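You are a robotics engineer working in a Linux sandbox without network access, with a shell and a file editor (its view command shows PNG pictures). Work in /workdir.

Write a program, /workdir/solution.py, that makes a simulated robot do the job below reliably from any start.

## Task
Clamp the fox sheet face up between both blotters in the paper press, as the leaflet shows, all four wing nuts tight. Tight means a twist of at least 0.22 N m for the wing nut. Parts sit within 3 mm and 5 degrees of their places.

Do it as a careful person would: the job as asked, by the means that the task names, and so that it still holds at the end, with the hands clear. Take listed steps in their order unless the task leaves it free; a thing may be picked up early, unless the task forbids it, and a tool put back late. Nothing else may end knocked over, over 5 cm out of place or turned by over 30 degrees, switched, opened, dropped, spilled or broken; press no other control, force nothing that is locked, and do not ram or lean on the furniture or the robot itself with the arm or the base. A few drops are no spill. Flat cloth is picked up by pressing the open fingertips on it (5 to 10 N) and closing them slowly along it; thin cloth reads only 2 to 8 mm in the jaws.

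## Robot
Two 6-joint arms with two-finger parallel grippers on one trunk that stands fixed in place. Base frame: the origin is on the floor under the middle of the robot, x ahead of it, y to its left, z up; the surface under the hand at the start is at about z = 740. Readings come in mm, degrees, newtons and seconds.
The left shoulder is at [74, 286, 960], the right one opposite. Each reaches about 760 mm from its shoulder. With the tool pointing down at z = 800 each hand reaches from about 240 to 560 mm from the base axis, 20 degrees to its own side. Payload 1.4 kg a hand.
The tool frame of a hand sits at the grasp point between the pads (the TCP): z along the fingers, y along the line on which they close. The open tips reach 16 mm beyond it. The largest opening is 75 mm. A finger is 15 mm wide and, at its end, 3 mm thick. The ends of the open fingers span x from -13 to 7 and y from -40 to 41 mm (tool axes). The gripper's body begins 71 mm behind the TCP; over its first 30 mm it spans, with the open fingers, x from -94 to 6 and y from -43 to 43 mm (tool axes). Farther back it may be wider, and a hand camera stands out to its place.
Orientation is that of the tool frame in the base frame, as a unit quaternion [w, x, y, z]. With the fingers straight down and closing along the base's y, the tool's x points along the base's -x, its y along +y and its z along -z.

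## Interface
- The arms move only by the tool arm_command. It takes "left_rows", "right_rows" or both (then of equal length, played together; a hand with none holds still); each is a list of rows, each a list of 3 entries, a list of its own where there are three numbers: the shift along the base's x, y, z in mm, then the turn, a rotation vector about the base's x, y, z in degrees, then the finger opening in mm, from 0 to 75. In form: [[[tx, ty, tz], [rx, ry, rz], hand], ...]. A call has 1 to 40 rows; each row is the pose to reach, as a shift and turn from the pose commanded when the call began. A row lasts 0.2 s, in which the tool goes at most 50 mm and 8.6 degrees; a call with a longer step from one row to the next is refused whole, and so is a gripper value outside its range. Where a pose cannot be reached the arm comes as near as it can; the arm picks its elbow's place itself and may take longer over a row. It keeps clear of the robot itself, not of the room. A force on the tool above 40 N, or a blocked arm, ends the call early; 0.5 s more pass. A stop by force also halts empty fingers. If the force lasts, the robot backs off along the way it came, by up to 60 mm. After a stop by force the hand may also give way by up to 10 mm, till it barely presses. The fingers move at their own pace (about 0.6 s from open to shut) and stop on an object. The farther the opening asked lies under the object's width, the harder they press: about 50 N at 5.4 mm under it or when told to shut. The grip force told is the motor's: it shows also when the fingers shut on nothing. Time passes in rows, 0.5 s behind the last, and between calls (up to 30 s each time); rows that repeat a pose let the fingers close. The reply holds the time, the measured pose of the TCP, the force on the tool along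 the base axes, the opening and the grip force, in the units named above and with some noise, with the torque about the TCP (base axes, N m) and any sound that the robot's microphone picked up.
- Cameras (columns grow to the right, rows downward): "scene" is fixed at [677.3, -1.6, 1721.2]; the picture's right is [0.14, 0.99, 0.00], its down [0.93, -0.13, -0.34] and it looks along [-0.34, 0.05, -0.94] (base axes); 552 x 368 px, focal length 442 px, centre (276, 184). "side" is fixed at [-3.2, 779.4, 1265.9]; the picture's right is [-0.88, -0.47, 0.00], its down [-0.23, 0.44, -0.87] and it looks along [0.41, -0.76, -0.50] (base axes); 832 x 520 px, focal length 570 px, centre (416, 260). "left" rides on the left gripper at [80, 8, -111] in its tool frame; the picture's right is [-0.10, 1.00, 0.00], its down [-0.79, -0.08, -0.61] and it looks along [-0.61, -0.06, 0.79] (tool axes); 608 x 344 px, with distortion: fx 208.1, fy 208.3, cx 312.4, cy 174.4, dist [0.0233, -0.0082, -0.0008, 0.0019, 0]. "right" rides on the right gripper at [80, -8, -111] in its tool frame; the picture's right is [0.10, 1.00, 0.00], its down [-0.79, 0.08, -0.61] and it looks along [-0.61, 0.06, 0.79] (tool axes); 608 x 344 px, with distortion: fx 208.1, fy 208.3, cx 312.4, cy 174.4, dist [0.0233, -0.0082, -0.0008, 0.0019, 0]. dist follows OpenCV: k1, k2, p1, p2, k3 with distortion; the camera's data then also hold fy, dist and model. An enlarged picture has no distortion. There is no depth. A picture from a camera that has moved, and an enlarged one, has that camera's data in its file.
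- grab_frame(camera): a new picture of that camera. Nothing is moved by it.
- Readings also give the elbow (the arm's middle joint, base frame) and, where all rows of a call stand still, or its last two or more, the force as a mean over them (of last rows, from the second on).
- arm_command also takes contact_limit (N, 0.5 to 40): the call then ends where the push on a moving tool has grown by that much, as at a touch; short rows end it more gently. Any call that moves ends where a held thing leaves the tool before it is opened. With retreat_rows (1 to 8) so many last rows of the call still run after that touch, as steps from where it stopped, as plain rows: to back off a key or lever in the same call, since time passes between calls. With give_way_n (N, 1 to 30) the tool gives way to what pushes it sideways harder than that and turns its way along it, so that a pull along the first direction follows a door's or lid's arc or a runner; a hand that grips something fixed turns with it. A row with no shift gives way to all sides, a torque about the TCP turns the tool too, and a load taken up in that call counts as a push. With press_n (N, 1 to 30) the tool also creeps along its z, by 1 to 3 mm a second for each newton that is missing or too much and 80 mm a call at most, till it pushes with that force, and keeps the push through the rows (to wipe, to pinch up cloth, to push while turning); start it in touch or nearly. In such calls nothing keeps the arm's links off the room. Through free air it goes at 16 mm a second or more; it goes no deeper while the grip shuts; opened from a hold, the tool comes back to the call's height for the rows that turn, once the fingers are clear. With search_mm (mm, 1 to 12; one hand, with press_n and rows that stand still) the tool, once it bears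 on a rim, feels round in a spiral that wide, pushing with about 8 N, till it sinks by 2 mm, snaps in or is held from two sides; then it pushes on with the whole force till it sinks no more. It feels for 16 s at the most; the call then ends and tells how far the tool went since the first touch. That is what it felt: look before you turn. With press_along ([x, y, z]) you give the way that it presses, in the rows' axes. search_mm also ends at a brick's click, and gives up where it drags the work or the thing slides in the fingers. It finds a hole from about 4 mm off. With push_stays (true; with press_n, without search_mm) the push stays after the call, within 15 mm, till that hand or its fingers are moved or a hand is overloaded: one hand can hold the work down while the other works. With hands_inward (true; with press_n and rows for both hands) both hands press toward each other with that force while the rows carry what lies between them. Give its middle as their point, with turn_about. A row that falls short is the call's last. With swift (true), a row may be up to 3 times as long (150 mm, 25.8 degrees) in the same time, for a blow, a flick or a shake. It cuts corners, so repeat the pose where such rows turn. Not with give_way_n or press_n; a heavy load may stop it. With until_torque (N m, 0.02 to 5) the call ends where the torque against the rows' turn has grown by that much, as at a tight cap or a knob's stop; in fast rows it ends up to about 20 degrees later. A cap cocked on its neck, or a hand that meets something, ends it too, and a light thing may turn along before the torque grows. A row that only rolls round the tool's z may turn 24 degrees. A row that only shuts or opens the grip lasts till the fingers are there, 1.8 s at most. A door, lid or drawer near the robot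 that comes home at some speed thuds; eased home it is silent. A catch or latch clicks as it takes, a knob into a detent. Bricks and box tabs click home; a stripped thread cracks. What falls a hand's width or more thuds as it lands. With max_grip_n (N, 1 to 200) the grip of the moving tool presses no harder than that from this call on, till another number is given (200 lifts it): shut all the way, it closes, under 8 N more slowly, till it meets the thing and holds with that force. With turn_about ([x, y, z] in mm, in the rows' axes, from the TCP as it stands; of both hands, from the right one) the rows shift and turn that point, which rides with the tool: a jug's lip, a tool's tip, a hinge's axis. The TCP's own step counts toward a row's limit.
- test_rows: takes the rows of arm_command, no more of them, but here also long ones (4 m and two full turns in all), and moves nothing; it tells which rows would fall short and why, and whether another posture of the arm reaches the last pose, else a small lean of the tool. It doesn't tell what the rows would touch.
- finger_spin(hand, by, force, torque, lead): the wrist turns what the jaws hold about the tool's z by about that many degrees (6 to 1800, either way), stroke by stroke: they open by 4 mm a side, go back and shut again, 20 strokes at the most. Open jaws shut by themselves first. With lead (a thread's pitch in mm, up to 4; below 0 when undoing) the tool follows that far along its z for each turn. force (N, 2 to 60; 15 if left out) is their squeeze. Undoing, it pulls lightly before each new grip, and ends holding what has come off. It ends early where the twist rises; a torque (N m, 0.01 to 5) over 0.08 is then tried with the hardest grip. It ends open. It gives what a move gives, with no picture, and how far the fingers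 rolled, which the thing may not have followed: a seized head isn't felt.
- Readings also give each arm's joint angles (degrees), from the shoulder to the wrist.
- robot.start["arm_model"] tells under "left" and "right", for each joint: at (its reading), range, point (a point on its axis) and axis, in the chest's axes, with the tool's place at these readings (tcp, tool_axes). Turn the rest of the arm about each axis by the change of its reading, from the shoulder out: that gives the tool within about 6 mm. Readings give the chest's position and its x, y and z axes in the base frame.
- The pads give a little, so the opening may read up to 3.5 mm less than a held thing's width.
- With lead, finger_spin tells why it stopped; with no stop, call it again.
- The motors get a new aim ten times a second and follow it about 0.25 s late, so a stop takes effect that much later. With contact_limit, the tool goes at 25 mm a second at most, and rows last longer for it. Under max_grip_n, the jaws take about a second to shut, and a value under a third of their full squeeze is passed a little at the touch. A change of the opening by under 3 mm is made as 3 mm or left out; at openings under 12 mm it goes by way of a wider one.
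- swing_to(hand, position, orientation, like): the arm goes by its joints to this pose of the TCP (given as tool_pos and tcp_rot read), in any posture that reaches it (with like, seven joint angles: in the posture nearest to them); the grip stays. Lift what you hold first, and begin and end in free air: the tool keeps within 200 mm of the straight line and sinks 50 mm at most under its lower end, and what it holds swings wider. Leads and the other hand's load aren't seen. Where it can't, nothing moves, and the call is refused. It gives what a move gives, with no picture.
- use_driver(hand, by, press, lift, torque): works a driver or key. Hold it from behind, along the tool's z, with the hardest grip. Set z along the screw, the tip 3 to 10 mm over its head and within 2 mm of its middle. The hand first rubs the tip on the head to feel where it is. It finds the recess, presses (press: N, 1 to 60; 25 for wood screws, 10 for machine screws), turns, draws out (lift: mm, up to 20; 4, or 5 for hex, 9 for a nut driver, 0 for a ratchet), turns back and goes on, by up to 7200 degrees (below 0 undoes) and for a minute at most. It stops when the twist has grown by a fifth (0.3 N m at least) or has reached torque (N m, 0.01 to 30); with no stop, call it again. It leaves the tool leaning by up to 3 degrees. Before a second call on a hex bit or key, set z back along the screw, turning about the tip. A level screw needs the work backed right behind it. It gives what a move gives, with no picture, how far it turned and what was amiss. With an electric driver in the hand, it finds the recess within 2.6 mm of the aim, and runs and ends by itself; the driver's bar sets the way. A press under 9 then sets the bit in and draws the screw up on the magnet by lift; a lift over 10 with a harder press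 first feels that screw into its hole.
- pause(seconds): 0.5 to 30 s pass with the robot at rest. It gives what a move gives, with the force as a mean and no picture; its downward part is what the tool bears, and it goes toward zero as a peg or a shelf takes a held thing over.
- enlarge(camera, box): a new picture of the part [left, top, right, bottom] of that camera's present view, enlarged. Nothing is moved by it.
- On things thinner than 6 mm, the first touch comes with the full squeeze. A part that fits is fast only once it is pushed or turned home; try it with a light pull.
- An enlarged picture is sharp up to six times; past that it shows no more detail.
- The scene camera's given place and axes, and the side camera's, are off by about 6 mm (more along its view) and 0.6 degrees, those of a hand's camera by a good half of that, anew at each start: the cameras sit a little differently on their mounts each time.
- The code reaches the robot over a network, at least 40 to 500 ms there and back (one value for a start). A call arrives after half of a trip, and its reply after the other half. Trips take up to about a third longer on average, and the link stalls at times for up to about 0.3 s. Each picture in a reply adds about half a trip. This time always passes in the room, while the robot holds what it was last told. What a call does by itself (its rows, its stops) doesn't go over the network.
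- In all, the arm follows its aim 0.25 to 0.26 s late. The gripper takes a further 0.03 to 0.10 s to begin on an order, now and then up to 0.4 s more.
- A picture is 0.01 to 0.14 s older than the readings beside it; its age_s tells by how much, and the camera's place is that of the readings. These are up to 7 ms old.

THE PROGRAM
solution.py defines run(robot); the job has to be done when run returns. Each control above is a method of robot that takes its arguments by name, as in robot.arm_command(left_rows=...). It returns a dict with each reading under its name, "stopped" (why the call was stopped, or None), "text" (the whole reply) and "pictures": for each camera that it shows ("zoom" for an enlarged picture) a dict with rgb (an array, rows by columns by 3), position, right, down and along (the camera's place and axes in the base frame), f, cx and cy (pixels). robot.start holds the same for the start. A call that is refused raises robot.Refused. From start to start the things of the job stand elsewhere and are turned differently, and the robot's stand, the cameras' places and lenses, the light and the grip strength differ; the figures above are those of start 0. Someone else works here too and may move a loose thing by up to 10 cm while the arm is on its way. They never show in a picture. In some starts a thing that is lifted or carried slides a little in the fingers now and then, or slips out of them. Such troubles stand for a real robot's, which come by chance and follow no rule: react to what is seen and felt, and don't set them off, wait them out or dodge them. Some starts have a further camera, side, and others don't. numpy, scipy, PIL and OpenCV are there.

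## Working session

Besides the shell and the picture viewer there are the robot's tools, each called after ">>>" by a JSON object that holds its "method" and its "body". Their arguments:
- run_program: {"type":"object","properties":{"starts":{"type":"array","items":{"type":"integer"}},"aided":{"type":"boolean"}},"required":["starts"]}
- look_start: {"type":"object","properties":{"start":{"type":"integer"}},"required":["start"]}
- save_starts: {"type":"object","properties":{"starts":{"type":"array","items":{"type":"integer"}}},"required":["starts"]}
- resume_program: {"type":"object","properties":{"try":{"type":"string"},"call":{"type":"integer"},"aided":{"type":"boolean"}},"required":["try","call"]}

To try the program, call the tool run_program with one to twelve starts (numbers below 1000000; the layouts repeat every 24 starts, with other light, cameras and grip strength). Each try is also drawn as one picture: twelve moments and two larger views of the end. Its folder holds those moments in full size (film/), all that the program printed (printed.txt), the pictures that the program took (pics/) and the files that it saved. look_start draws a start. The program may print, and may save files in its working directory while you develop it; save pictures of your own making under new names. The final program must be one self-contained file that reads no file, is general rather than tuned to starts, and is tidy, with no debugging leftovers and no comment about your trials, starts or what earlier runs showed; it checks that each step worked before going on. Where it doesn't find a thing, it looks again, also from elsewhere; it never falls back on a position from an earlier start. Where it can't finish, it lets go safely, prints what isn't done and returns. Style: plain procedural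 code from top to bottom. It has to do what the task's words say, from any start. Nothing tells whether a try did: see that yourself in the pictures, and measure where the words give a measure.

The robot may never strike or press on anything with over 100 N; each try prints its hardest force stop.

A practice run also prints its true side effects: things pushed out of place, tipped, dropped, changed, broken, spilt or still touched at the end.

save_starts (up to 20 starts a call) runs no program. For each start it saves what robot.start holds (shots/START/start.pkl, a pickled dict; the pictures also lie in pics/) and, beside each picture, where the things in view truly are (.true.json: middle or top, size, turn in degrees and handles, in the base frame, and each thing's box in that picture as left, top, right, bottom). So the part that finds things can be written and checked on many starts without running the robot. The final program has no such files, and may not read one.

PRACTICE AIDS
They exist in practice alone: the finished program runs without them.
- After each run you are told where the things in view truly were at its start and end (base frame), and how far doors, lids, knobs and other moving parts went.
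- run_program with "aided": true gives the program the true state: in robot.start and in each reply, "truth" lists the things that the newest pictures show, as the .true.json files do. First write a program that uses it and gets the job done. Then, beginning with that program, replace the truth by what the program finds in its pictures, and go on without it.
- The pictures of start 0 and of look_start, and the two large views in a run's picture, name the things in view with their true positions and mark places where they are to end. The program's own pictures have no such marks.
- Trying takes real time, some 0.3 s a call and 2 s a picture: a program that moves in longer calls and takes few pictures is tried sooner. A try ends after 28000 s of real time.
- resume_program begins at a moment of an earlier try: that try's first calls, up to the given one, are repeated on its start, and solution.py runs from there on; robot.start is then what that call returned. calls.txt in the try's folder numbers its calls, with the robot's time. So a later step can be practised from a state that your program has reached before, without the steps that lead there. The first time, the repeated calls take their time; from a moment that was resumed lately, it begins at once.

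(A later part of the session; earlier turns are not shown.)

```bash
cd /workdir && wc -l src/*.py && cat ed.py && cat src/j_small.py
```

```text
   128 src/a_geom.py
   406 src/b_arm.py
   179 src/c_vis.py
   213 src/d_shapes.py
   109 src/dev.py
   377 src/e_survey.py
    76 src/f_cal.py
   115 src/g_grip.py
   479 src/h_sheets.py
   179 src/i_plate.py
   244 src/j_small.py
   198 src/k_nuts.py
   266 src/l_moving.py
   272 src/m_steps.py
  3241 total
import re
def sub(f,a,b,n=1):
    f='/workdir/src/'+f
    s=open(f).read(); assert a in s,(f,a); open(f,'w').write(s.replace(a,b) if n==0 else s.replace(a,b,n))
def func(f,name,new):
    f='/workdir/src/'+f
    s=open(f).read()
    m=re.search(r'^def %s\(.*?(?=^\n\n(?:def |# -|[A-Z_]+ = )|\Z)'%name,s,re.S|re.M); assert m,(f,name)
    tail=s[m.end():]
    new=new.strip('\n')
    open(f,'w').write(s[:m.start()]+(new+'\n'+(tail if tail else '\n\n') if new else tail[2:]))
# ---------------------------------------------------------------- washers and nuts in the hand

# With this lean the wrist stands over the fingertips, so the arm hardly moves as they turn.
SPIN_LEAN = 11


def tipped(kind, T):
    """How far a part is tipped from the way it goes on a stud; a washer may go either way up."""
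    return min(tilt_of(T), 180 - tilt_of(T)) if kind is WASHER else tilt_of(T)


def lies_flat(part):
    return tilt_of(part.T) < 14


def underside(kind):
    return kind.middle[2] - kind.half[2]


def grip_size(part, turn=0):
    """The part's width where it is gripped, the opening of the coming fingers, and how much less they may read."""
    if turn % 180 and (part.kind is NUT or tilt_of(part.T) > 55):
        width = np.ptp(apply(part.T, np.vstack(part.kind.body)) @ grip_pose(part, turn, 0)[:3, 1])
        return width, width + 12, width - 3
    return (22, 36, 3.5) if part.kind is WASHER else (16, 30, 3.5) if lies_flat(part) else (39.5, 54, 3.5)


def grip_pose(part, turn, lean, back=0):
    """The tool round a washer, the hub of a standing nut or the wing tips of a lying one, or some mm back from it."""
    T = part.T
    if lies_flat(part):
        bottom = apply(T, underside(part.kind) * Z)
        point, yaw, level = bottom + 4 * Z, heading(T[:3, 0]), bottom[2]
    elif part.kind is WASHER:
        point, yaw, level = apply(T, 3 * T[2, 2] * Z), heading(T[:3, 2]), max(BOARD_Z, T[2, 3] - 5)
    else:
        point, yaw, level = apply(T, 12 * Z), heading(T[:3, 0]) + 90, apply(T, np.vstack(NUT.body))[:, 2].min()
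    return tips_round(point - back * rot(Z, yaw + turn)[:, 0], pointing_down(yaw + turn, lean), level)


def roomiest(arm, choices, opening, skip, lift=45):
    """Of the choices (tool pose, yaw), the room to spare and the yaw of the best; the wrist is rather left straight."""
    rated = []
    for T, yaw in choices:
        room = min(15, room_for(arm, T, opening, skip, lift=lift))
        rated.append((room - abs(joints_for(arm, T)[0][5]) / 200 + whim() * (room > 4), room, yaw))
    return max(rated)[1:]


def best_grip(arm, part, lean, original=None):
    """The room to spare and the turn of the best grip with this lean; a part may be a stand-in for its original."""
    turns = range(0, 360, 20) if part.kind is WASHER and lies_flat(part) else (0, 180)
    choices = [(grip_pose(part, turn, lean), turn) for turn in turns]
    return roomiest(arm, choices, grip_size(part)[1], [name_of(original or part)])


def pick_small(arm, part, turn, lean, back=0):
    """Takes a washer or a nut, unless the hand's camera shows it lying otherwise than was thought; tells which."""
    width, opening, slack = grip_size(part, turn)
    travel(arm, shifted(grip_pose(part, turn, lean, back), 42 * Z), opening)
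    if not look_at(arm, part, 18):
        return False
    above = shifted(grip_pose(part, turn, lean, back), (np.ptp(apply(part.T, np.vstack(part.kind.body))[:, 2]) + 4) * Z)
    checked(glide(arm, above))
    settle(arm, above, 1.2)
    if not look_at(arm, part, 6):
        checked(rise(arm, 25))
        return False
    T = grip_pose(part, turn, lean, back)
    bear_down(arm, T)
    log("down", between(T, tool_pose(arm)), arm.force)  # DEV
    if tool_pose(arm)[2, 3] > T[2, 3] + 4:
        raise Trouble("the fingers did not get down beside the part")
    take_hold(arm, part, width, width - 3 if back else slack)
    carry(arm, inv(T) @ part.T)
    checked(send(arm, [forward(arm, arm.q)]))
    checked(rise(arm, 35))
    return True


def in_tool_axes(arm, view):
    back = inv(tool_pose(arm))
    return altered(view, T=back @ view.T, screens=[apply(back, body) for body in view.screens])


def see_hold(arm, view):
    """Measures how the small part lies in the hand; that it has sunk or leans is believed only where it is plain."""
    view, kind = in_tool_axes(arm, view), arm.held.kind
    guesses = [shifted(arm.hold, x * X) for x in (0, 2, -2, -5)]
    hold, found = best_fit(view, kind, guesses, 2.5, [4, 0.3, 0.02, 0.05, 0.05, 3], 0.75)
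    guesses = [hold, shifted(hold, [-2, 0, 3])]
    sunk, sunk_fit = best_fit(view, kind, guesses, 2.5, [4, 0.3, 2, 0.05, 0.05, 3], max(0.7, found))
    leaning, leaning_fit = best_fit(view, kind, [sunk], 2.5, [4, 0.3, 2, 0.05, 8, 3])
    show("hold", view, hold[:3, 3], found, sunk[:3, 3], sunk_fit, between(arm.hold, leaning)[4], leaning_fit)  # DEV
    if abs(sunk[2, 3] - hold[2, 3]) > 2 and sunk_fit > found + 0.03:
        hold, found = sunk, sunk_fit
    if abs(between(hold, leaning)[4]) > 3 and leaning_fit > found + 0.1:
        hold, found = leaning, leaning_fit
    if found < 0.4:
        raise Trouble("the part is no longer in the hand as it was")
    carry(arm, hold)


# ---------------------------------------------------------------- putting parts on the studs

def new_seats():
    """For each stud, in crosswise order: the parts on it, and how far its nut has come."""
    return [SimpleNamespace(index=i, washer=None, nut=None, down=False, tight=False) for i in (0, 2, 1, 3)]


def stud_tip(seat, base=None):
    return apply(job.base if base is None else base, STUDS[seat.index] + STUD_HEIGHT * Z)


def bare_length(seat):
    return STUD_HEIGHT - stack_height(3) - PLATE_THICK - (8 if seat.washer else 0)


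def bare_stud(seat):
    """The stud as far as it shows, in axes at its tip."""
    length = bare_length(seat)
    marks = [circle(-length * Z, 11, 40) + (dark_inside,)] if seat.washer else []
    return make_kind([np.vstack([cylinder(4, -length, -1), circle(0 * Z, 3, 32)[0]])], steely, any_edge, 0.8, marks)


def on_stud(seat, yaw, lean, base=None):
    """The tool pose in which the hand holds a part that is all the way down on the stud."""
    bottom = stud_tip(seat, base) - bare_length(seat) * Z
    return tips_round(bottom + 4 * Z, pointing_down(yaw, lean), bottom[2])


def names_at(seat):
    return ["stud%d" % seat.index] + [name_of(part) for part in (seat.washer, seat.nut) if part]


def best_approach(arm, seat, lean):
    """The room to spare and the yaw with which a washer is best put on this stud."""
    yaws = heading(stud_tip(seat) - arm.root) + np.arange(-100, 101, 20)
    return roomiest(arm, [(on_stud(seat, yaw, lean), yaw) for yaw in yaws], 36, names_at(seat), 60)


def find_stud(view, seat, tip, reach):
    """The stud's tip, near the expected one; a wide search begins at several places, as the table is grey too."""
    kind, spread = bare_stud(seat), [reach, reach, 0.4, 0.01, 0.01, 0.01]
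    T, found = locate(view, kind, [flat(*tip)], reach, spread)
    if found < 0.8 and reach > 5:
        guesses = [flat(*tip + np.multiply(d, 0.7 * reach)) for d in itertools.product((0, -1, 1), (0, -1, 1), [0])]
        T, found = max((T, found), locate(view, kind, guesses, 0.4 * reach, spread, 9), key=lambda result: result[1])
    show("stud", view, T[:3, 3] - tip, found, guess=tip)  # DEV
    if found < (0.4 if reach > 5 else 0.3):
        raise Trouble("a stud is not where it was seen")
    return T[:3, 3]


def see_stud(arm, seat, tip, reach):
    """Measures in one picture the part in the hand and the stud below it; returns the stud's tip."""
    body = np.vstack(arm.held.kind.body)
    view = hand_view(arm, np.vstack([apply(tool_pose(arm) @ arm.hold, body), tip, tip - 20 * Z]), reach + 6)
    see_hold(arm, view)
    view.screens += [apply(tool_pose(arm) @ arm.hold, piece) for piece in arm.held.kind.body]
    return find_stud(view, seat, tip, reach)


def holding_over(arm, tip, yaw, gap):
    """The tool pose that holds the part level and its underside gap mm over the tip."""
    R = inv(arm.hold)[:3, :3]
    T = flat(*tip + (gap - underside(arm.held.kind)) * Z, yaw - heading(-R[:, 0]))
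    return T @ inv(arm.hold)


def gap_over(arm, tip):
    return apply(tool_pose(arm) @ arm.hold, underside(arm.held.kind) * Z) - tip


def landing(arm, tip):
    """How far from the tip the held part comes down when the arm dips."""
    gap = gap_over(arm, tip)
    return (gap + (gap[2] + 0.5) * dip_way(arm))[:2]


def line_up(arm, seat, tip, yaw, aside):
    """Aims the held part, from just above, at the stud, guided by the hand's camera; returns the stud's tip."""
    hover = shifted(holding_over(arm, tip, yaw, 0), -7 * dip_way(arm))
    checked(glide(arm, hover, speed=10))
    for _ in range(4):
        if not 3 < gap_over(arm, tip)[2] < 11 or np.hypot(*landing(arm, tip)) > 4:
            settle(arm, shifted(holding_over(arm, tip, yaw, 0), -7 * dip_way(arm)), 3, 3)
        trim(arm, lambda: landing(arm, tip) - aside)
        tip = see_stud(arm, seat, tip, 3)
        log("lined", landing(arm, tip), gap_over(arm, tip)[2])  # DEV
        if np.hypot(*landing(arm, tip) - aside) < 0.7:
            break
    return tip


def felt_tip(arm, tip):
    """The stud's tip at the height at which the held washer rests on it, on the camera's line of sight."""
    sight = tip - (tool_pose(arm) @ camera_mount(arm))[:3, 3]
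    return tip + sight / sight[2] * np.clip(gap_over(arm, tip)[2] + 0.7, -2.5, 2.5)


def touch_downs(arm, seat, yaw):
    """Lets the held part down on the stud, again and again with a slightly other aim; yields the stud's tip."""
    travel(arm, holding_over(arm, stud_tip(seat), yaw, 28))
    tip = see_stud(arm, seat, stud_tip(seat), 18)
    for ahead, across in ((0, 0), (0, 0), (0, 0), (1.3, 0), (-1.3, 0), (0, 1.3), (0, -1.3)):
        tip = line_up(arm, seat, tip, yaw, (rot(Z, yaw) @ [ahead, across, 0])[:2])
        dip(arm, gap_over(arm, tip)[2] + 10)
        log("touch", gap_over(arm, tip), arm.force)  # DEV
        felt = felt_tip(arm, tip) if arm.held.kind is WASHER else tip
        yield tip
        checked(rise(arm, 10 - gap_over(arm, felt)[2], 5))
        tip = felt
    raise Trouble("a washer or a nut does not go on its stud")


def washer_place(seat, tip):
    return flat(*tip - (bare_length(seat) - 4) * Z)


def washer_is_on(view, seat, tip):
    """Whether the view shows a washer lying round this stud, which had none."""
    place = washer_place(seat, tip)
    view.screens.append(apply(flat(*tip), cylinder(4.5, 4 - bare_length(seat), 0)))
    T, found = best_fit(view, WASHER, [place], 3, [2, 2, 0.05, 0.05, 0.05, 0.05])
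    show("seated", view, between(place, T), found)  # DEV
    return found > 0.45 and np.linalg.norm(between(place, T)[:2]) < 4


def fit_washer(arm, seat, yaw):
    for tip in touch_downs(arm, seat, yaw):
        if gap_over(arm, tip)[2] > -4:
            push(arm, -4 * Z)
        if gap_over(arm, tip)[2] < -4:
            break
    checked(glide(arm, holding_over(arm, tip, yaw, 2 - bare_length(seat)), speed=5))
    washer = arm.held
    let_go(arm, 36)
    checked(rise(arm, 35))
    if not washer_is_on(hand_view(arm, washer_place(seat, tip)[:3, 3], 28), seat, tip):
        raise Trouble("a washer did not stay on its stud")
    washer.T, washer.state, seat.washer = washer_place(seat, stud_tip(seat)), "on", washer
```

```bash
cd /workdir && cat src/k_nuts.py
```

```text
# ---------------------------------------------------------------- wing nuts

PITCH, NUT_OPENING = 1.25, 56
# The nuts are first left this far over their washers, so that none of them tips the plate.
SLACK = 0.9
TIGHT_TORQUE = 0.36


def middle_yaw(arm, point):
    """The yaw of the hand over the point at which the wrist can turn equally far both ways."""
    outward = heading(point - arm.root)
    return outward - joints_for(arm, round_hub(point, outward))[0][5]


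def spin_room(arm, seat, base=None):
    """The room to spare that the arm has for half-turn strokes at this stud."""
    outward, room = heading(stud_tip(seat, base) - arm.root), 99
    for turn in (0, 90, -90, 45, -45):
        T = on_stud(seat, outward + turn, SPIN_LEAN, base)
        room = min(room, joints_for(arm, shifted(T, 40 * Z))[1], joints_for(arm, T)[1])
        if room < 0 or room_for(arm, T, NUT_OPENING, ["stud", "part", "base", "plate", "handle"], lift=40) < 0:
            return -1
    return room


def spinners(seat):
    """The arms that can turn a nut on this stud, the one with the most room first."""
    rated = [(spin_room(arm, seat), arm) for arm in job.arms]
    return [arm for room, arm in sorted(rated, key=lambda r: -r[0]) if room > 0]


def round_hub(bottom, yaw):
    """The tool pose with the fingers round the hub of a nut whose underside is at this point."""
    return tips_round(bottom + 6 * Z, pointing_down(yaw, SPIN_LEAN), bottom[2] + 3)


def swing(arm, T, axis, degrees, speed=25, **options):
    """Takes the tool from T round the upright line through the point axis."""
    poses = [turned(T, axis, Z, a) for a in np.linspace(0, degrees, int(abs(degrees) / 12) + 2)[1:]]
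    return glide(arm, *poses, speed=speed, **options)


def see_gap(view, nut, level):
    """The middle of the washer's top, which is at this level, and the gap to the nut that is seen over it."""
    view = altered(view, screens=view.screens + [apply(nut, piece) for piece in NUT.body])
    sight, best, enough = nut[:3, 3] - view.T[:3, 3], None, 0.35
    away = unit(sight * [1, 1, 0])
    for aside in (0, 3, -3, 6, -6):
        guess = shifted(flat(*nut[:2, 3], level - 4), aside * away)
        washer, found = best_fit(view, COVERED_WASHER, [guess], 3, [5, 5, 0.02, 0.02, 0.02, 0.02])
        foot = apply(washer, 4 * Z)
        gap = nut[2, 3] - level + sight[2] * ((foot - nut[:3, 3]) @ away) / (sight @ away)
        if -3 < gap < 11 and found > enough:
            best, enough = (foot, gap), found
            show("washer", view, gap, found)  # DEV
        if enough > 0.7:
            break
    if best is None:
        raise Trouble("no washer shows under a nut")
    return best


def see_nut(arm, seat, foot, gap, yaws):
    """Measures a nut on its stud: the middle of the washer's top, the gap between them and the wings' heading."""
    guesses, sightings = [flat(*foot + gap * Z, yaw) for yaw in yaws], []
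    for reach in (12, 26):
        view = hand_view(arm, [foot - 8 * Z, foot + 30 * Z], reach + 16)
        sightings.append((view,) + locate(view, NUT, guesses, reach, [10, 10, 0.02, 0.02, 0.02, 8]))
        log("sighting", reach, sightings[-1][1][:3, 3] - foot, sightings[-1][2])  # DEV
        if sightings[-1][2] > 0.45:
            break
    view, nut, found = max(sightings, key=lambda sighting: sighting[2])
    if found < 0.3:
        raise Trouble("a nut does not stand on its stud as it should")
    foot, gap = see_gap(view, nut, foot[2])
    nut, found = best_fit(view, NUT, [pose(nut[:3, :3], foot + gap * Z)], 1.5, [0.1, 0.1, 3, 0.02, 0.02, 5])
    show("nut", view, nut[2, 3] - foot[2], heading(nut[:3, 0]), found)  # DEV
    gap = np.clip(nut[2, 3] - foot[2], 0, 10)
    seat.nut.T = flat(*stud_tip(seat) + (gap - bare_length(seat)) * Z, heading(nut[:3, 0]))
    return foot, gap, heading(nut[:3, 0])


def check_studs():
    """Looks with the fixed camera whether a washer or a nut has stayed on a stud or has left it."""
    for seat in job.seats:
        tip = stud_tip(seat)
        view = scene_view(tip, 40)
        rings = np.array([circle(tip + 10 * Z, radius, 48)[0] for radius in (11, 13, 15, 17)])
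        brass = brassy(sample(view.image, project(view, rings))).reshape(8, -1).mean(0).max()
        show("census", view, seat.index, brass)  # DEV
        if not seat.washer and washer_is_on(view, seat, tip):
            seat.washer = new_part(WASHER, washer_place(seat, tip), "on")
            job.washers.append(seat.washer)
        elif seat.washer and not seat.nut and brass > 0.25:
            seat.nut = new_part(NUT, flat(*tip - 3 * Z), "on")
            job.nuts.append(seat.nut)
        elif seat.nut and not seat.down and brass < 0.1:
            seat.nut.state, seat.nut = "loose", None


def start_nut(arm, seat):
    """Sets the held nut on the stud, gives it half a turn and tries with a light pull that the thread has taken."""
    yaw = middle_yaw(arm, stud_tip(seat)) + 90
    for tip in touch_downs(arm, seat, yaw):
        checked(swing(arm, holding_over(arm, tip, yaw, -9), tip, -180, 18))
        checked(glide(arm, holding_over(arm, tip, yaw - 180, 7), speed=4))
        log("pull", gap_over(arm, tip), arm.force)  # DEV
        if gap_over(arm, tip)[2] < 2.5 and arm.force[2] < -2.5:
            break
        checked(glide(arm, holding_over(arm, tip, yaw - 180, 12), speed=4))
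        checked(swing(arm, holding_over(arm, tip, yaw - 180, 12), tip, 180))
    checked(send(arm, [forward(arm, arm.q)]))
    seat.nut = arm.held
    let_go(arm, NUT_OPENING, "on")


def wings_at(arm, foot, wings):
    """The yaw that lines the fingers up with the wings, and how far the wrist can turn on from there."""
    middle = middle_yaw(arm, foot)
    ahead = 18 + wrap(wings - middle - 18, 180)
    return middle + ahead, ahead + 108


def come_to_nut(arm, seat):
    """Brings the open fingers to a nut on its stud and measures it."""
    foot = stud_tip(seat) - bare_length(seat) * Z
    gap, wings = seat.nut.T[2, 3] - foot[2], heading(seat.nut.T[:3, 0])
    if np.linalg.norm(tool_pose(arm)[:3, 3] - foot) > 45:
        travel(arm, shifted(round_hub(foot + gap * Z, wings_at(arm, foot, wings)[0]), 26 * Z), NUT_OPENING)
    return see_nut(arm, seat, foot, gap, wings + np.arange(0, 180, 15))


def shut_round(arm, T, width):
    """Shuts the fingers at T on a hub or a stud; goes higher where they meet the washer and lower where they miss."""
    opening = arm.opening
    for _ in range(4):
        settle(arm, T, 1.5, 3)
        gap = fingers(arm, 0)
        log("hub", between(T, tool_pose(arm))[:3], gap)  # DEV
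        if width - 4 < gap < width + 2:
            return T
        fingers(arm, opening)
        T = shifted(T, (tool_pose(arm)[2, 3] - T[2, 3] + (3 if gap > width else -3)) * Z)
        checked(glide(arm, T, speed=5))
    raise Trouble("the fingers did not close on a nut or a stud as they should")


def take_hub(arm, bottom, yaw):
    """Turns the open fingers round the stud to the yaw and shuts them on the nut's hub."""
    T, here, outward = round_hub(bottom, yaw), tool_pose(arm), heading(bottom - arm.root)
    start = outward + wrap(heading(-here[:3, 0]) - outward)
    height = (here[2, 3] - T[2, 3]) * (here[2, 3] - T[2, 3] > 8)
    if abs(yaw - start) > 3:
        checked(swing(arm, shifted(round_hub(bottom, start), height * Z), bottom, yaw - start))
    if height:
        checked(glide(arm, T, speed=10))
    return shut_round(arm, T, 16)


def turn_nut(arm, bottom, wings, degrees, torque, speed):
    """Turns a nut in strokes by the degrees or up to the torque; tells whether the torque stopped it."""
    while degrees > 20:
        yaw, travel_left = wings_at(arm, bottom, wings)
        stroke = min(degrees, 180, travel_left)
        reply = swing(arm, take_hub(arm, bottom, yaw), bottom, -stroke, speed, until_torque=torque)
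        log("stroke", stroke, wrap(yaw - heading(-tool_pose(arm)[:3, 0]) - 90) + 90, arm.torque[2], arm.gap, reply["stopped"])  # DEV
        fingers(arm, NUT_OPENING)
        if reply["stopped"]:
            regain(arm)
            return True
        bottom, wings, degrees = bottom - stroke * PITCH / 360 * Z, yaw - stroke + 1, degrees - stroke
    return False


def run_down(arm, seat):
    """Turns a started nut down until it is close over its washer."""
    for _ in range(5):
        foot, gap, wings = come_to_nut(arm, seat)
        degrees = (gap - SLACK) / PITCH * 360
        seat.down = degrees < 90
        if seat.down:
            break
        turn_nut(arm, foot + gap * Z, wings, min(degrees, 1260), 0.2, 25)
    checked(rise(arm, 35))
    if not seat.down:
        raise Trouble("a nut does not run down")


def tighten(arm, seat):
    """Turns a nut by half a turn at the most; tells whether it got tight and how far it went."""
    foot, gap, wings = come_to_nut(arm, seat)
    tight = turn_nut(arm, foot + gap * Z, wings, 180, TIGHT_TORQUE, 7.5)
    went = (wings - see_nut(arm, seat, foot, gap, wings + np.arange(0, 180, 15))[2] + 10) % 180 - 10
    log("TIGHTEN", seat.index, gap, tight, went)  # DEV
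    checked(rise(arm, 35))
    return tight, went
```

```bash
cd /workdir && cat src/m_steps.py && cat src/i_plate.py
```

```text
# ---------------------------------------------------------------- the steps of the job

def loose(parts):
    return [part for part in parts if part.state == "loose"]


def in_the_way(target):
    """The loose parts that the press would meet on its way to the target."""
    if np.linalg.norm(between(job.base, target)) < 1:
        return []
    return [part for part in loose(job.washers + job.nuts) if off_path(target, part.T[:3, 3]) < 16 + part.kind.half[0]]


def plan_washer(target):
    """The best way to bring a flat washer straight to a bare stud, or None; those in the press's way go first."""
    options, first = [], [name_of(part) for part in in_the_way(target)]
    for arm, lean in itertools.product(job.arms, (SPIN_LEAN, 0, 22)):
        takes = [best_grip(arm, part, lean) + (part,) for part in loose(job.washers) if lies_flat(part)]
        puts = [best_approach(arm, seat, lean) + (seat,) for seat in job.seats if not seat.washer]
        for (take_room, turn, part), (put_room, yaw, seat) in itertools.product(takes, puts):
            if take_room > 0 and put_room > 3:
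                rating = min(take_room, put_room, 8) - abs(lean - SPIN_LEAN) / 6 + 20 * (name_of(part) in first)
                options.append((rating + whim(), arm, part, turn, lean, seat, yaw))
    return max(options, key=lambda o: o[0])[1:] if options else None


def bring_press():
    """Looks afresh at the press's way to its working place; clears a part off that way, or else tows the press."""
    survey()
    target = working_place()
    if in_the_way(target):
        move_small(in_the_way(target), [], target)
    elif target is not job.base:
        tow_press(target)


def put_washers():
    for _ in range(20):
        bare = [seat for seat in job.seats if not seat.washer]
        if not bare:
            rel("blotter", "press plate", "spacer washer"); snapshot("washers")  # DEV
            return
        if not loose(job.washers):
            raise Trouble("a washer was not found")
        target = working_place()
        option = plan_washer(target)
        takers = [arm for arm in job.arms if any(best_approach(arm, seat, SPIN_LEAN)[0] > 3 for seat in bare)]
        if option:
            arm, part, turn, lean, seat, yaw = option
            log("WASHER", arm.name, part.T[:3, 3], turn, lean, seat.index, yaw)  # DEV
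            if pick_small(arm, part, turn, lean):
                fit_washer(arm, seat, yaw)
        elif target is job.base or takers and (in_the_way(target) or not all(map(lies_flat, loose(job.washers)))):
            first = [name_of(part) for part in in_the_way(target)]
            washers = sorted(loose(job.washers), key=lambda washer: (name_of(washer) not in first, lies_flat(washer)))
            move_small(washers, takers, target)
        else:
            bring_press()
    raise Trouble("the washers are not all on")


def plan_nut():
    """The best way to bring a standing nut straight to a stud that has none, or None."""
    options = []
    for seat in job.seats:
        for arm in [] if seat.nut else spinners(seat):
            for part in filter(lies_flat, loose(job.nuts)):
                room, turn = best_grip(arm, part, SPIN_LEAN)
                if room > 0:
                    rating = min(room, 6) + min(spin_room(arm, seat), 10) / 2 - part.T[1, 3] / 1000 + whim()
                    options.append((rating, arm, part, turn, seat))
    return max(options, key=lambda o: o[0])[1:] if options else None


def bring_nut(bare):
    """Starts a nut on a stud or, where none lies ready for that, moves one to where it can be taken to the bare one."""
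    option = plan_nut()
    if option:
        arm, part, turn, seat = option
        log("NUT", arm.name, part.T[:3, 3], turn, seat.index)  # DEV
        if pick_small(arm, part, turn, SPIN_LEAN):
            start_nut(arm, seat)
    else:
        move_small(sorted(loose(job.nuts), key=lambda nut: -nut.T[1, 3] - 30 * whim()), spinners(bare), job.base)


def put_nuts():
    for _ in range(30):
        target = working_place()
        started = [seat for seat in job.seats if seat.nut and not seat.down]
        bare = [seat for seat in job.seats if not seat.nut]
        if target is not job.base:
            bring_press()
        elif started:
            seat = started[0]
            run_down(min(spinners(seat), key=lambda arm: np.linalg.norm(tool_pose(arm)[:3, 3] - stud_tip(seat))), seat)
            rel("blotter", "fox sheet"); snapshot("down%d" % sum(seat.down for seat in job.seats))  # DEV
        elif not bare:
            return
        elif not loose(job.nuts):
            raise Trouble("a nut was not found")
        else:
            bring_nut(bare[0])
    raise Trouble("the nuts are not all on")


def tighten_nuts():
    """Goes round crosswise until none of the nuts gives any more at the full twist, which may turn the press too."""
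    for _ in range(10):
        for arm in job.arms:
            park(arm)
        see_press(swivelled(job.base, (0, -4, -8)), 30)
        for seat in job.seats:
            if not spinners(seat):
                bring_press()
            elif not seat.tight:
                tight, went = tighten(max(spinners(seat), key=lambda arm: arm.side), seat)
                for other in job.seats:
                    other.tight = tight and (other is seat or other.tight and went < 12)
                rel("blotter", "press plate")  # DEV
        if all(seat.tight for seat in job.seats):
            snapshot("tight")  # DEV
            return
    raise Trouble("the nuts are not all tight")


def return_press():
    for shift, turn in ((5, 3), (8, 5), (20, 10)):
        way = between(job.base, job.base if job.home is None else job.home)
        if np.linalg.norm(way[:2]) < shift and abs(way[5]) < turn:
            return
        slide_press(job.home)
    raise Trouble("the press is not back at its place")


def calibrate_arms():
    for arm in job.arms:
        if not arm.calibrated:
            calibrate(arm)
    snapshot("cal")  # DEV


# ---------------------------------------------------------------- recovery

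def put_away(arm):
    """Sets a held washer or nut down on a free spot."""
    part = arm.held
    checked(rise(arm, 35))
    T = plan_setting_down(arm, part, arm.hold, righting_lean(part.kind, arm.hold)[0], [], job.base)
    if T is None:
        raise Trouble("there is no free spot for the part in the hand")
    set_down(arm, T)


def on_a_stud(part, T):
    """Whether the part is a nut that is so low over a stud that its thread may have taken."""
    return part.kind is NUT and any(np.linalg.norm(T[:3, 3] - stud_tip(seat) + 8 * Z) < 14 for seat in job.seats)


def make_safe(arm):
    """Relaxes the arm, sets down what it holds, except a sheet, and takes the hand clear."""
    part = arm.held
    arm.burden = arm.burden * Z * (not job.closed)
    note(job.robot.pause(seconds=1))
    if arm.adrift:
        regain(arm)
    send(arm, joint_rows(arm, [against_friction(arm, arm.q, arm.q)], 8))
    if any(part is sheet for sheet in job.sheets):
        checked(rise(arm, 30))
        return
    if part is job.plate and arm.gap > 12 and not job.closed:
        put_plate_back(arm)
    elif part and part is not job.plate and arm.gap > 2 and not on_a_stud(part, tool_pose(arm) @ arm.hold):
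        put_away(arm)
    release(arm)


def release(arm):
    """Opens the hand where it is and takes it up where it is near anything."""
    arm.burden = 0 * Z
    let_go(arm, max(arm.opening, arm.gap + 20))
    if job.closed:
        job.plate.T, job.plate.state = plate_place(), "laid"
    if clearance(arm_balls(arm, arm.q, arm.opening)) < 25:
        rise(arm, 40)


def lower_load(arm):
    """Lowers what the hand holds until it is just over whatever is beneath."""
    for _ in range(4):
        rise(arm, -max(0, clearance(tool_balls(tool_pose(arm), arm.opening, arm.load))), 8)


def withdraw(arm):
    """Lets go safely of anything that the hand still holds and folds the arm away."""
    for action in (make_safe, lower_load, release):
        try:
            if arm.held or arm.opening < 10:
                action(arm)
        except job.mishaps as trouble:
            print("While letting go: %s." % trouble)
    try:
        park(arm)
    except job.mishaps as trouble:
        print("The %s arm is not folded away: %s." % (arm.name, trouble))


def progress():
    fitted = sum(bool(seat.washer) + bool(seat.nut) + seat.down + seat.tight for seat in job.seats)
    return job.stacked + job.closed + fitted


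def whim():
    """A random amount for rating a choice; it grows with each setback without progress, so other ways get tried."""
    return 2.5 * job.setbacks * job.chance.random() if job.setbacks and progress() <= job.reached else 0.0


def attempt(step):
    """Runs a step; after trouble it makes the hands safe, looks round anew and goes on with the step."""
    job.setbacks, job.reached = 0, progress()
    while True:
        try:
            if job.troubled:
                for arm in job.arms:
                    make_safe(arm)
                survey()
                job.troubled = False
            return step()
        except job.mishaps as trouble:
            log("TROUBLE", step.__name__, repr(trouble), "" if isinstance(trouble, Trouble) else __import__("traceback").format_exc()); snapshot("trouble%d" % job.calls)  # DEV
            job.setbacks = 1 if progress() > job.reached else job.setbacks + 1
            job.troubled, job.reached = True, max(job.reached, progress())
            if job.setbacks == 12:
                raise Trouble(str(trouble))


def start_job(robot):
    job.robot, job.mishaps = robot, (Trouble, robot.Refused, ValueError, cv2.error)
    job.robot = Spy(robot)  # DEV
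    job.arms = [make_arm("left"), make_arm("right")]
    note(robot.start)
    job.scene_pose = camera_pose(robot.start["pictures"]["scene"])
    job.sheets, job.plate = [new_part(kind, None, "racked") for kind, _, _ in SLOTS], new_part(PLATE, None)
    job.washers, job.nuts, job.seats = [], [], new_seats()
    job.base = job.home = None
    job.setbacks, job.chance = 0, np.random.default_rng(0)
    job.stacked, job.surveyed, job.closed, job.troubled = 0, False, False, False


STEPS = [(survey, "finding the parts"), (calibrate_arms, "calibrating the arms"), (stack_sheets, "laying the sheets"),
         (lay_plate, "laying the plate"), (survey, "finding the washers and nuts"),
         (put_washers, "putting on the washers"), (put_nuts, "putting on the nuts"),
         (tighten_nuts, "tightening the nuts"), (survey, "looking at the press"),
         (return_press, "sliding the press back to its place")]


def do_steps(steps):
    for i, (step, _) in enumerate(steps):
        try:
            attempt(step)
        except Trouble as trouble:
            print("Not done: %s (%s)." % (", ".join(name for _, name in steps[i:]), trouble))
            return False
    return True


def run(robot):
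    start_job(robot)
    if do_steps(STEPS):
        print("The press is loaded and its four nuts are tight.")
    for arm in job.arms:
        withdraw(arm)
# ---------------------------------------------------------------- plate

HANDLE_OPENING, PLATE_WEIGHT = 50, 3.6


def plate_place():
    return job.base @ flat(0, 0, stack_height(3))


def handle_grips():
    """Tool poses in the plate's axes that hold the handle over the middle, each with its lean."""
    grips = []
    for yaw, lean in itertools.product((0, 180), range(-20, 51, 5)):
        R = pointing_down(yaw, lean)
        T = pose(R, 27 * Z - R @ [-2, 0, 5])
        grips.append((shifted(T, max(0, PLATE_THICK + 4 - apply(T, TIP_CORNERS)[:, 2].min()) * Z), lean))
    return grips


def plan_plate():
    """The arm and the grip with which the plate can be both taken and laid."""
    options = []
    for arm, (grip, lean), yaw in itertools.product(job.arms, handle_grips(), (0, 180)):
        place = plate_place() @ flat(0, 0, 0, yaw)
        ends = [job.plate.T @ grip, place @ grip]
        room = room_along(arm, ends + [shifted(T, 75 * Z) for T in ends])
        if room > 1 and all(posture_ok(arm, T, HANDLE_OPENING, 1, ["handle", "plate"]) for T in ends):
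            options.append((min(room, 18) - abs(lean) / 4 + whim(), arm, grip))
    if not options:
        raise Trouble("no hand can bring the plate to the press")
    log("plate room", max(o[0] for o in options))  # DEV
    return max(options, key=lambda o: o[0])[1:]


def take_handle(arm, grip):
    travel(arm, shifted(job.plate.T @ grip, 45 * Z), HANDLE_OPENING)
    view = hand_view(arm, apply(job.plate.T, corners(PRESS)), 30)
    seen, found = locate_plate(view, job.plate.T, 20)
    show("plate", view, between(job.plate.T, seen), found)  # DEV
    if found < 0.45:
        raise Trouble("the plate is not where it was seen")
    job.plate.T = seen
    settle(arm, shifted(seen @ grip, 45 * Z), 3)
    checked(glide(arm, seen @ grip, speed=10))
    settle(arm, seen @ grip, 1.5)
    take_hold(arm, job.plate, 2 * HANDLE[1])


def see_plate_in_hand(arm):
    """Measures with the hand's camera how the plate hangs in the fingers."""
    expected = tool_pose(arm) @ arm.hold
    view = hand_view(arm, apply(expected, corners(PRESS)), 20)
    guesses = [turned(expected, tool_pose(arm)[:3, 3], expected[:3, 1], a) for a in (0, 3, -3, 7, -7)]
    T, found = best_fit(view, PLATE, guesses, 4, [3, 3, 3, 3, 3, 1])
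    show("inhand", view, between(expected, T), found)  # DEV
    if found < 0.45:
        raise Trouble("the plate is not in the hand as it was")
    carry(arm, inv(tool_pose(arm)) @ T)


def see_held_plate(arm, reach):
    """Measures with the fixed camera where the plate hangs over the base."""
    expected = tool_pose(arm) @ arm.hold
    view = scene_view(apply(expected, corners(PRESS)), 25)
    T, found = best_fit(view, PLATE, nudged(expected), reach, [10, 10, 0.02, 0.02, 0.02, 3], 0.88)
    show("plate", view, between(expected, T), found)  # DEV
    if found < 0.45:
        raise Trouble("the plate is not in the hand as it was")
    carry(arm, inv(tool_pose(arm)) @ T)


def wiggle(arm, radius, sink):
    """Circles the commanded pose outward and back to the middle, turning to and fro and sinking."""
    commands, rows = [], int(4 * radius + 2)
    for i in range(1, rows + 1):
        size, phase = radius * np.sin(np.pi * i / rows), i * np.pi / max(3, 0.6 * radius)
        shift = [size * np.cos(phase), size * np.sin(phase), -sink * min(1, 2 * i / rows)]
        commands.append(twisted(arm.command, np.r_[shift, 0, 0, size / 4 * np.sin(0.63 * phase)]))
    return checked(send(arm, commands))


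def height_over(arm, place):
    return (tool_pose(arm) @ arm.hold)[2, 3] - place[2, 3]


def seat_plate(arm, place):
    """Lets the plate down the studs, which guide it, bearing ever less of its weight; tells whether it came home."""
    for share in (-0.6, -0.2, 0.4, 0.8, 0.4, 1.2):
        arm.burden, before = share * PLATE_WEIGHT * Z, height_over(arm, place)
        checked(rise(arm, -np.clip(before + 2, 3, 12), 3))
        wiggle(arm, 2, 2)
        log("seat", share, before, height_over(arm, place), arm.force)  # DEV
        if share > 0 and before - height_over(arm, place) < 0.7:
            see_plate_in_hand(arm)
            log("seated?", height_over(arm, place))  # DEV
            if height_over(arm, place) < 4.5:
                return True
    return False


def lift_off(arm):
    """Raises the plate clear of the studs in short steps, each from where they have guided it."""
    arm.burden = -PLATE_WEIGHT * Z
    for _ in range(9):
        if height_over(arm, job.base) > STUD_HEIGHT + 6:
            return
        checked(rise(arm, 12, 5))
    raise Trouble("the plate does not come off the studs")


def lower_plate(arm, place, farther, radius):
    """Aims the plate's holes that much beyond the studs and lets it down, circling; tells whether it went on."""
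    tips = STUD_HEIGHT - stack_height(3)
    above = shifted(place, farther * unit((place[:3, 3] - arm.root) * [1, 1, 0]) + (tips + 6) * Z)
    see_plate_in_hand(arm)
    for _ in range(4):
        settle(arm, above @ inv(arm.hold), 0.8, 4)
        see_held_plate(arm, 5)
        off = between(tool_pose(arm) @ arm.hold, above)
        log("hover", off, arm.sag)  # DEV
        if np.hypot(*off[:2]) < 0.9 and abs(off[5]) < 0.4:
            break
    rel("press plate")  # DEV
    checked(rise(arm, tips - 6 - height_over(arm, place), 3))
    log("lower", height_over(arm, place) - tips, between(place, tool_pose(arm) @ arm.hold), arm.force)  # DEV
    wiggle(arm, radius, 5)
    log("lower", height_over(arm, place) - tips, between(place, tool_pose(arm) @ arm.hold), arm.force)  # DEV
    if height_over(arm, place) < tips - 7 and seat_plate(arm, place):
        return True
    rel("press plate")  # DEV
    lift_off(arm)
    return False


def take_plate():
    arm, grip = plan_plate()
    log("PLAN", arm.name, grip[:3, 2])  # DEV
    take_handle(arm, grip)
    arm.burden = -PLATE_WEIGHT * Z
    lifted = shifted(tool_pose(arm), 70 * Z)
    checked(glide(arm, lifted, speed=10))
    settle(arm, lifted, 4)
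    see_plate_in_hand(arm)


def put_plate_back(arm):
    """Sets the held plate down where it was taken."""
    T = levelled(job.plate.T, job.plate.T[2, 3]) @ inv(arm.hold)
    if between(T, tool_pose(arm))[2] > 10:
        lift_off(arm)
        travel(arm, shifted(T, 50 * Z), speed=30)
    checked(glide(arm, T, speed=6))
    arm.burden, arm.sag = 0 * Z, np.zeros(6)
    bear_down(arm, T, 2)
    let_go(arm, HANDLE_OPENING)


def lay_plate():
    if job.closed:
        return
    take_plate()
    arm = holder_of(job.plate)
    place = max((plate_place() @ flat(0, 0, 0, yaw) for yaw in (0, 180)),
                key=lambda place: room_along(arm, [shifted(place, z * Z) @ inv(arm.hold) for z in (0, 60)]))
    travel(arm, shifted(place, 60 * Z) @ inv(arm.hold), speed=30)
    see_held_plate(arm, 12)
    checked(glide(arm, shifted(place, 40 * Z) @ inv(arm.hold), speed=8))
    tries = ((0, 3.5), (-2, 5), (-1, 8), (-3.5, 5), (1.5, 6), (-1, 9.5))
    if not any(lower_plate(arm, place, farther, radius) for farther, radius in tries):
        raise Trouble("the plate does not go on the studs")
    arm.burden, arm.sag = 0 * Z, np.zeros(6)
    checked(send(arm, [forward(arm, arm.q)]))
    let_go(arm, HANDLE_OPENING, "laid")
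    job.plate.T, job.closed = place, True
    checked(rise(arm, 45))
    park(arm)
    rel("blotter", "press plate"); snapshot("plate")  # DEV
```

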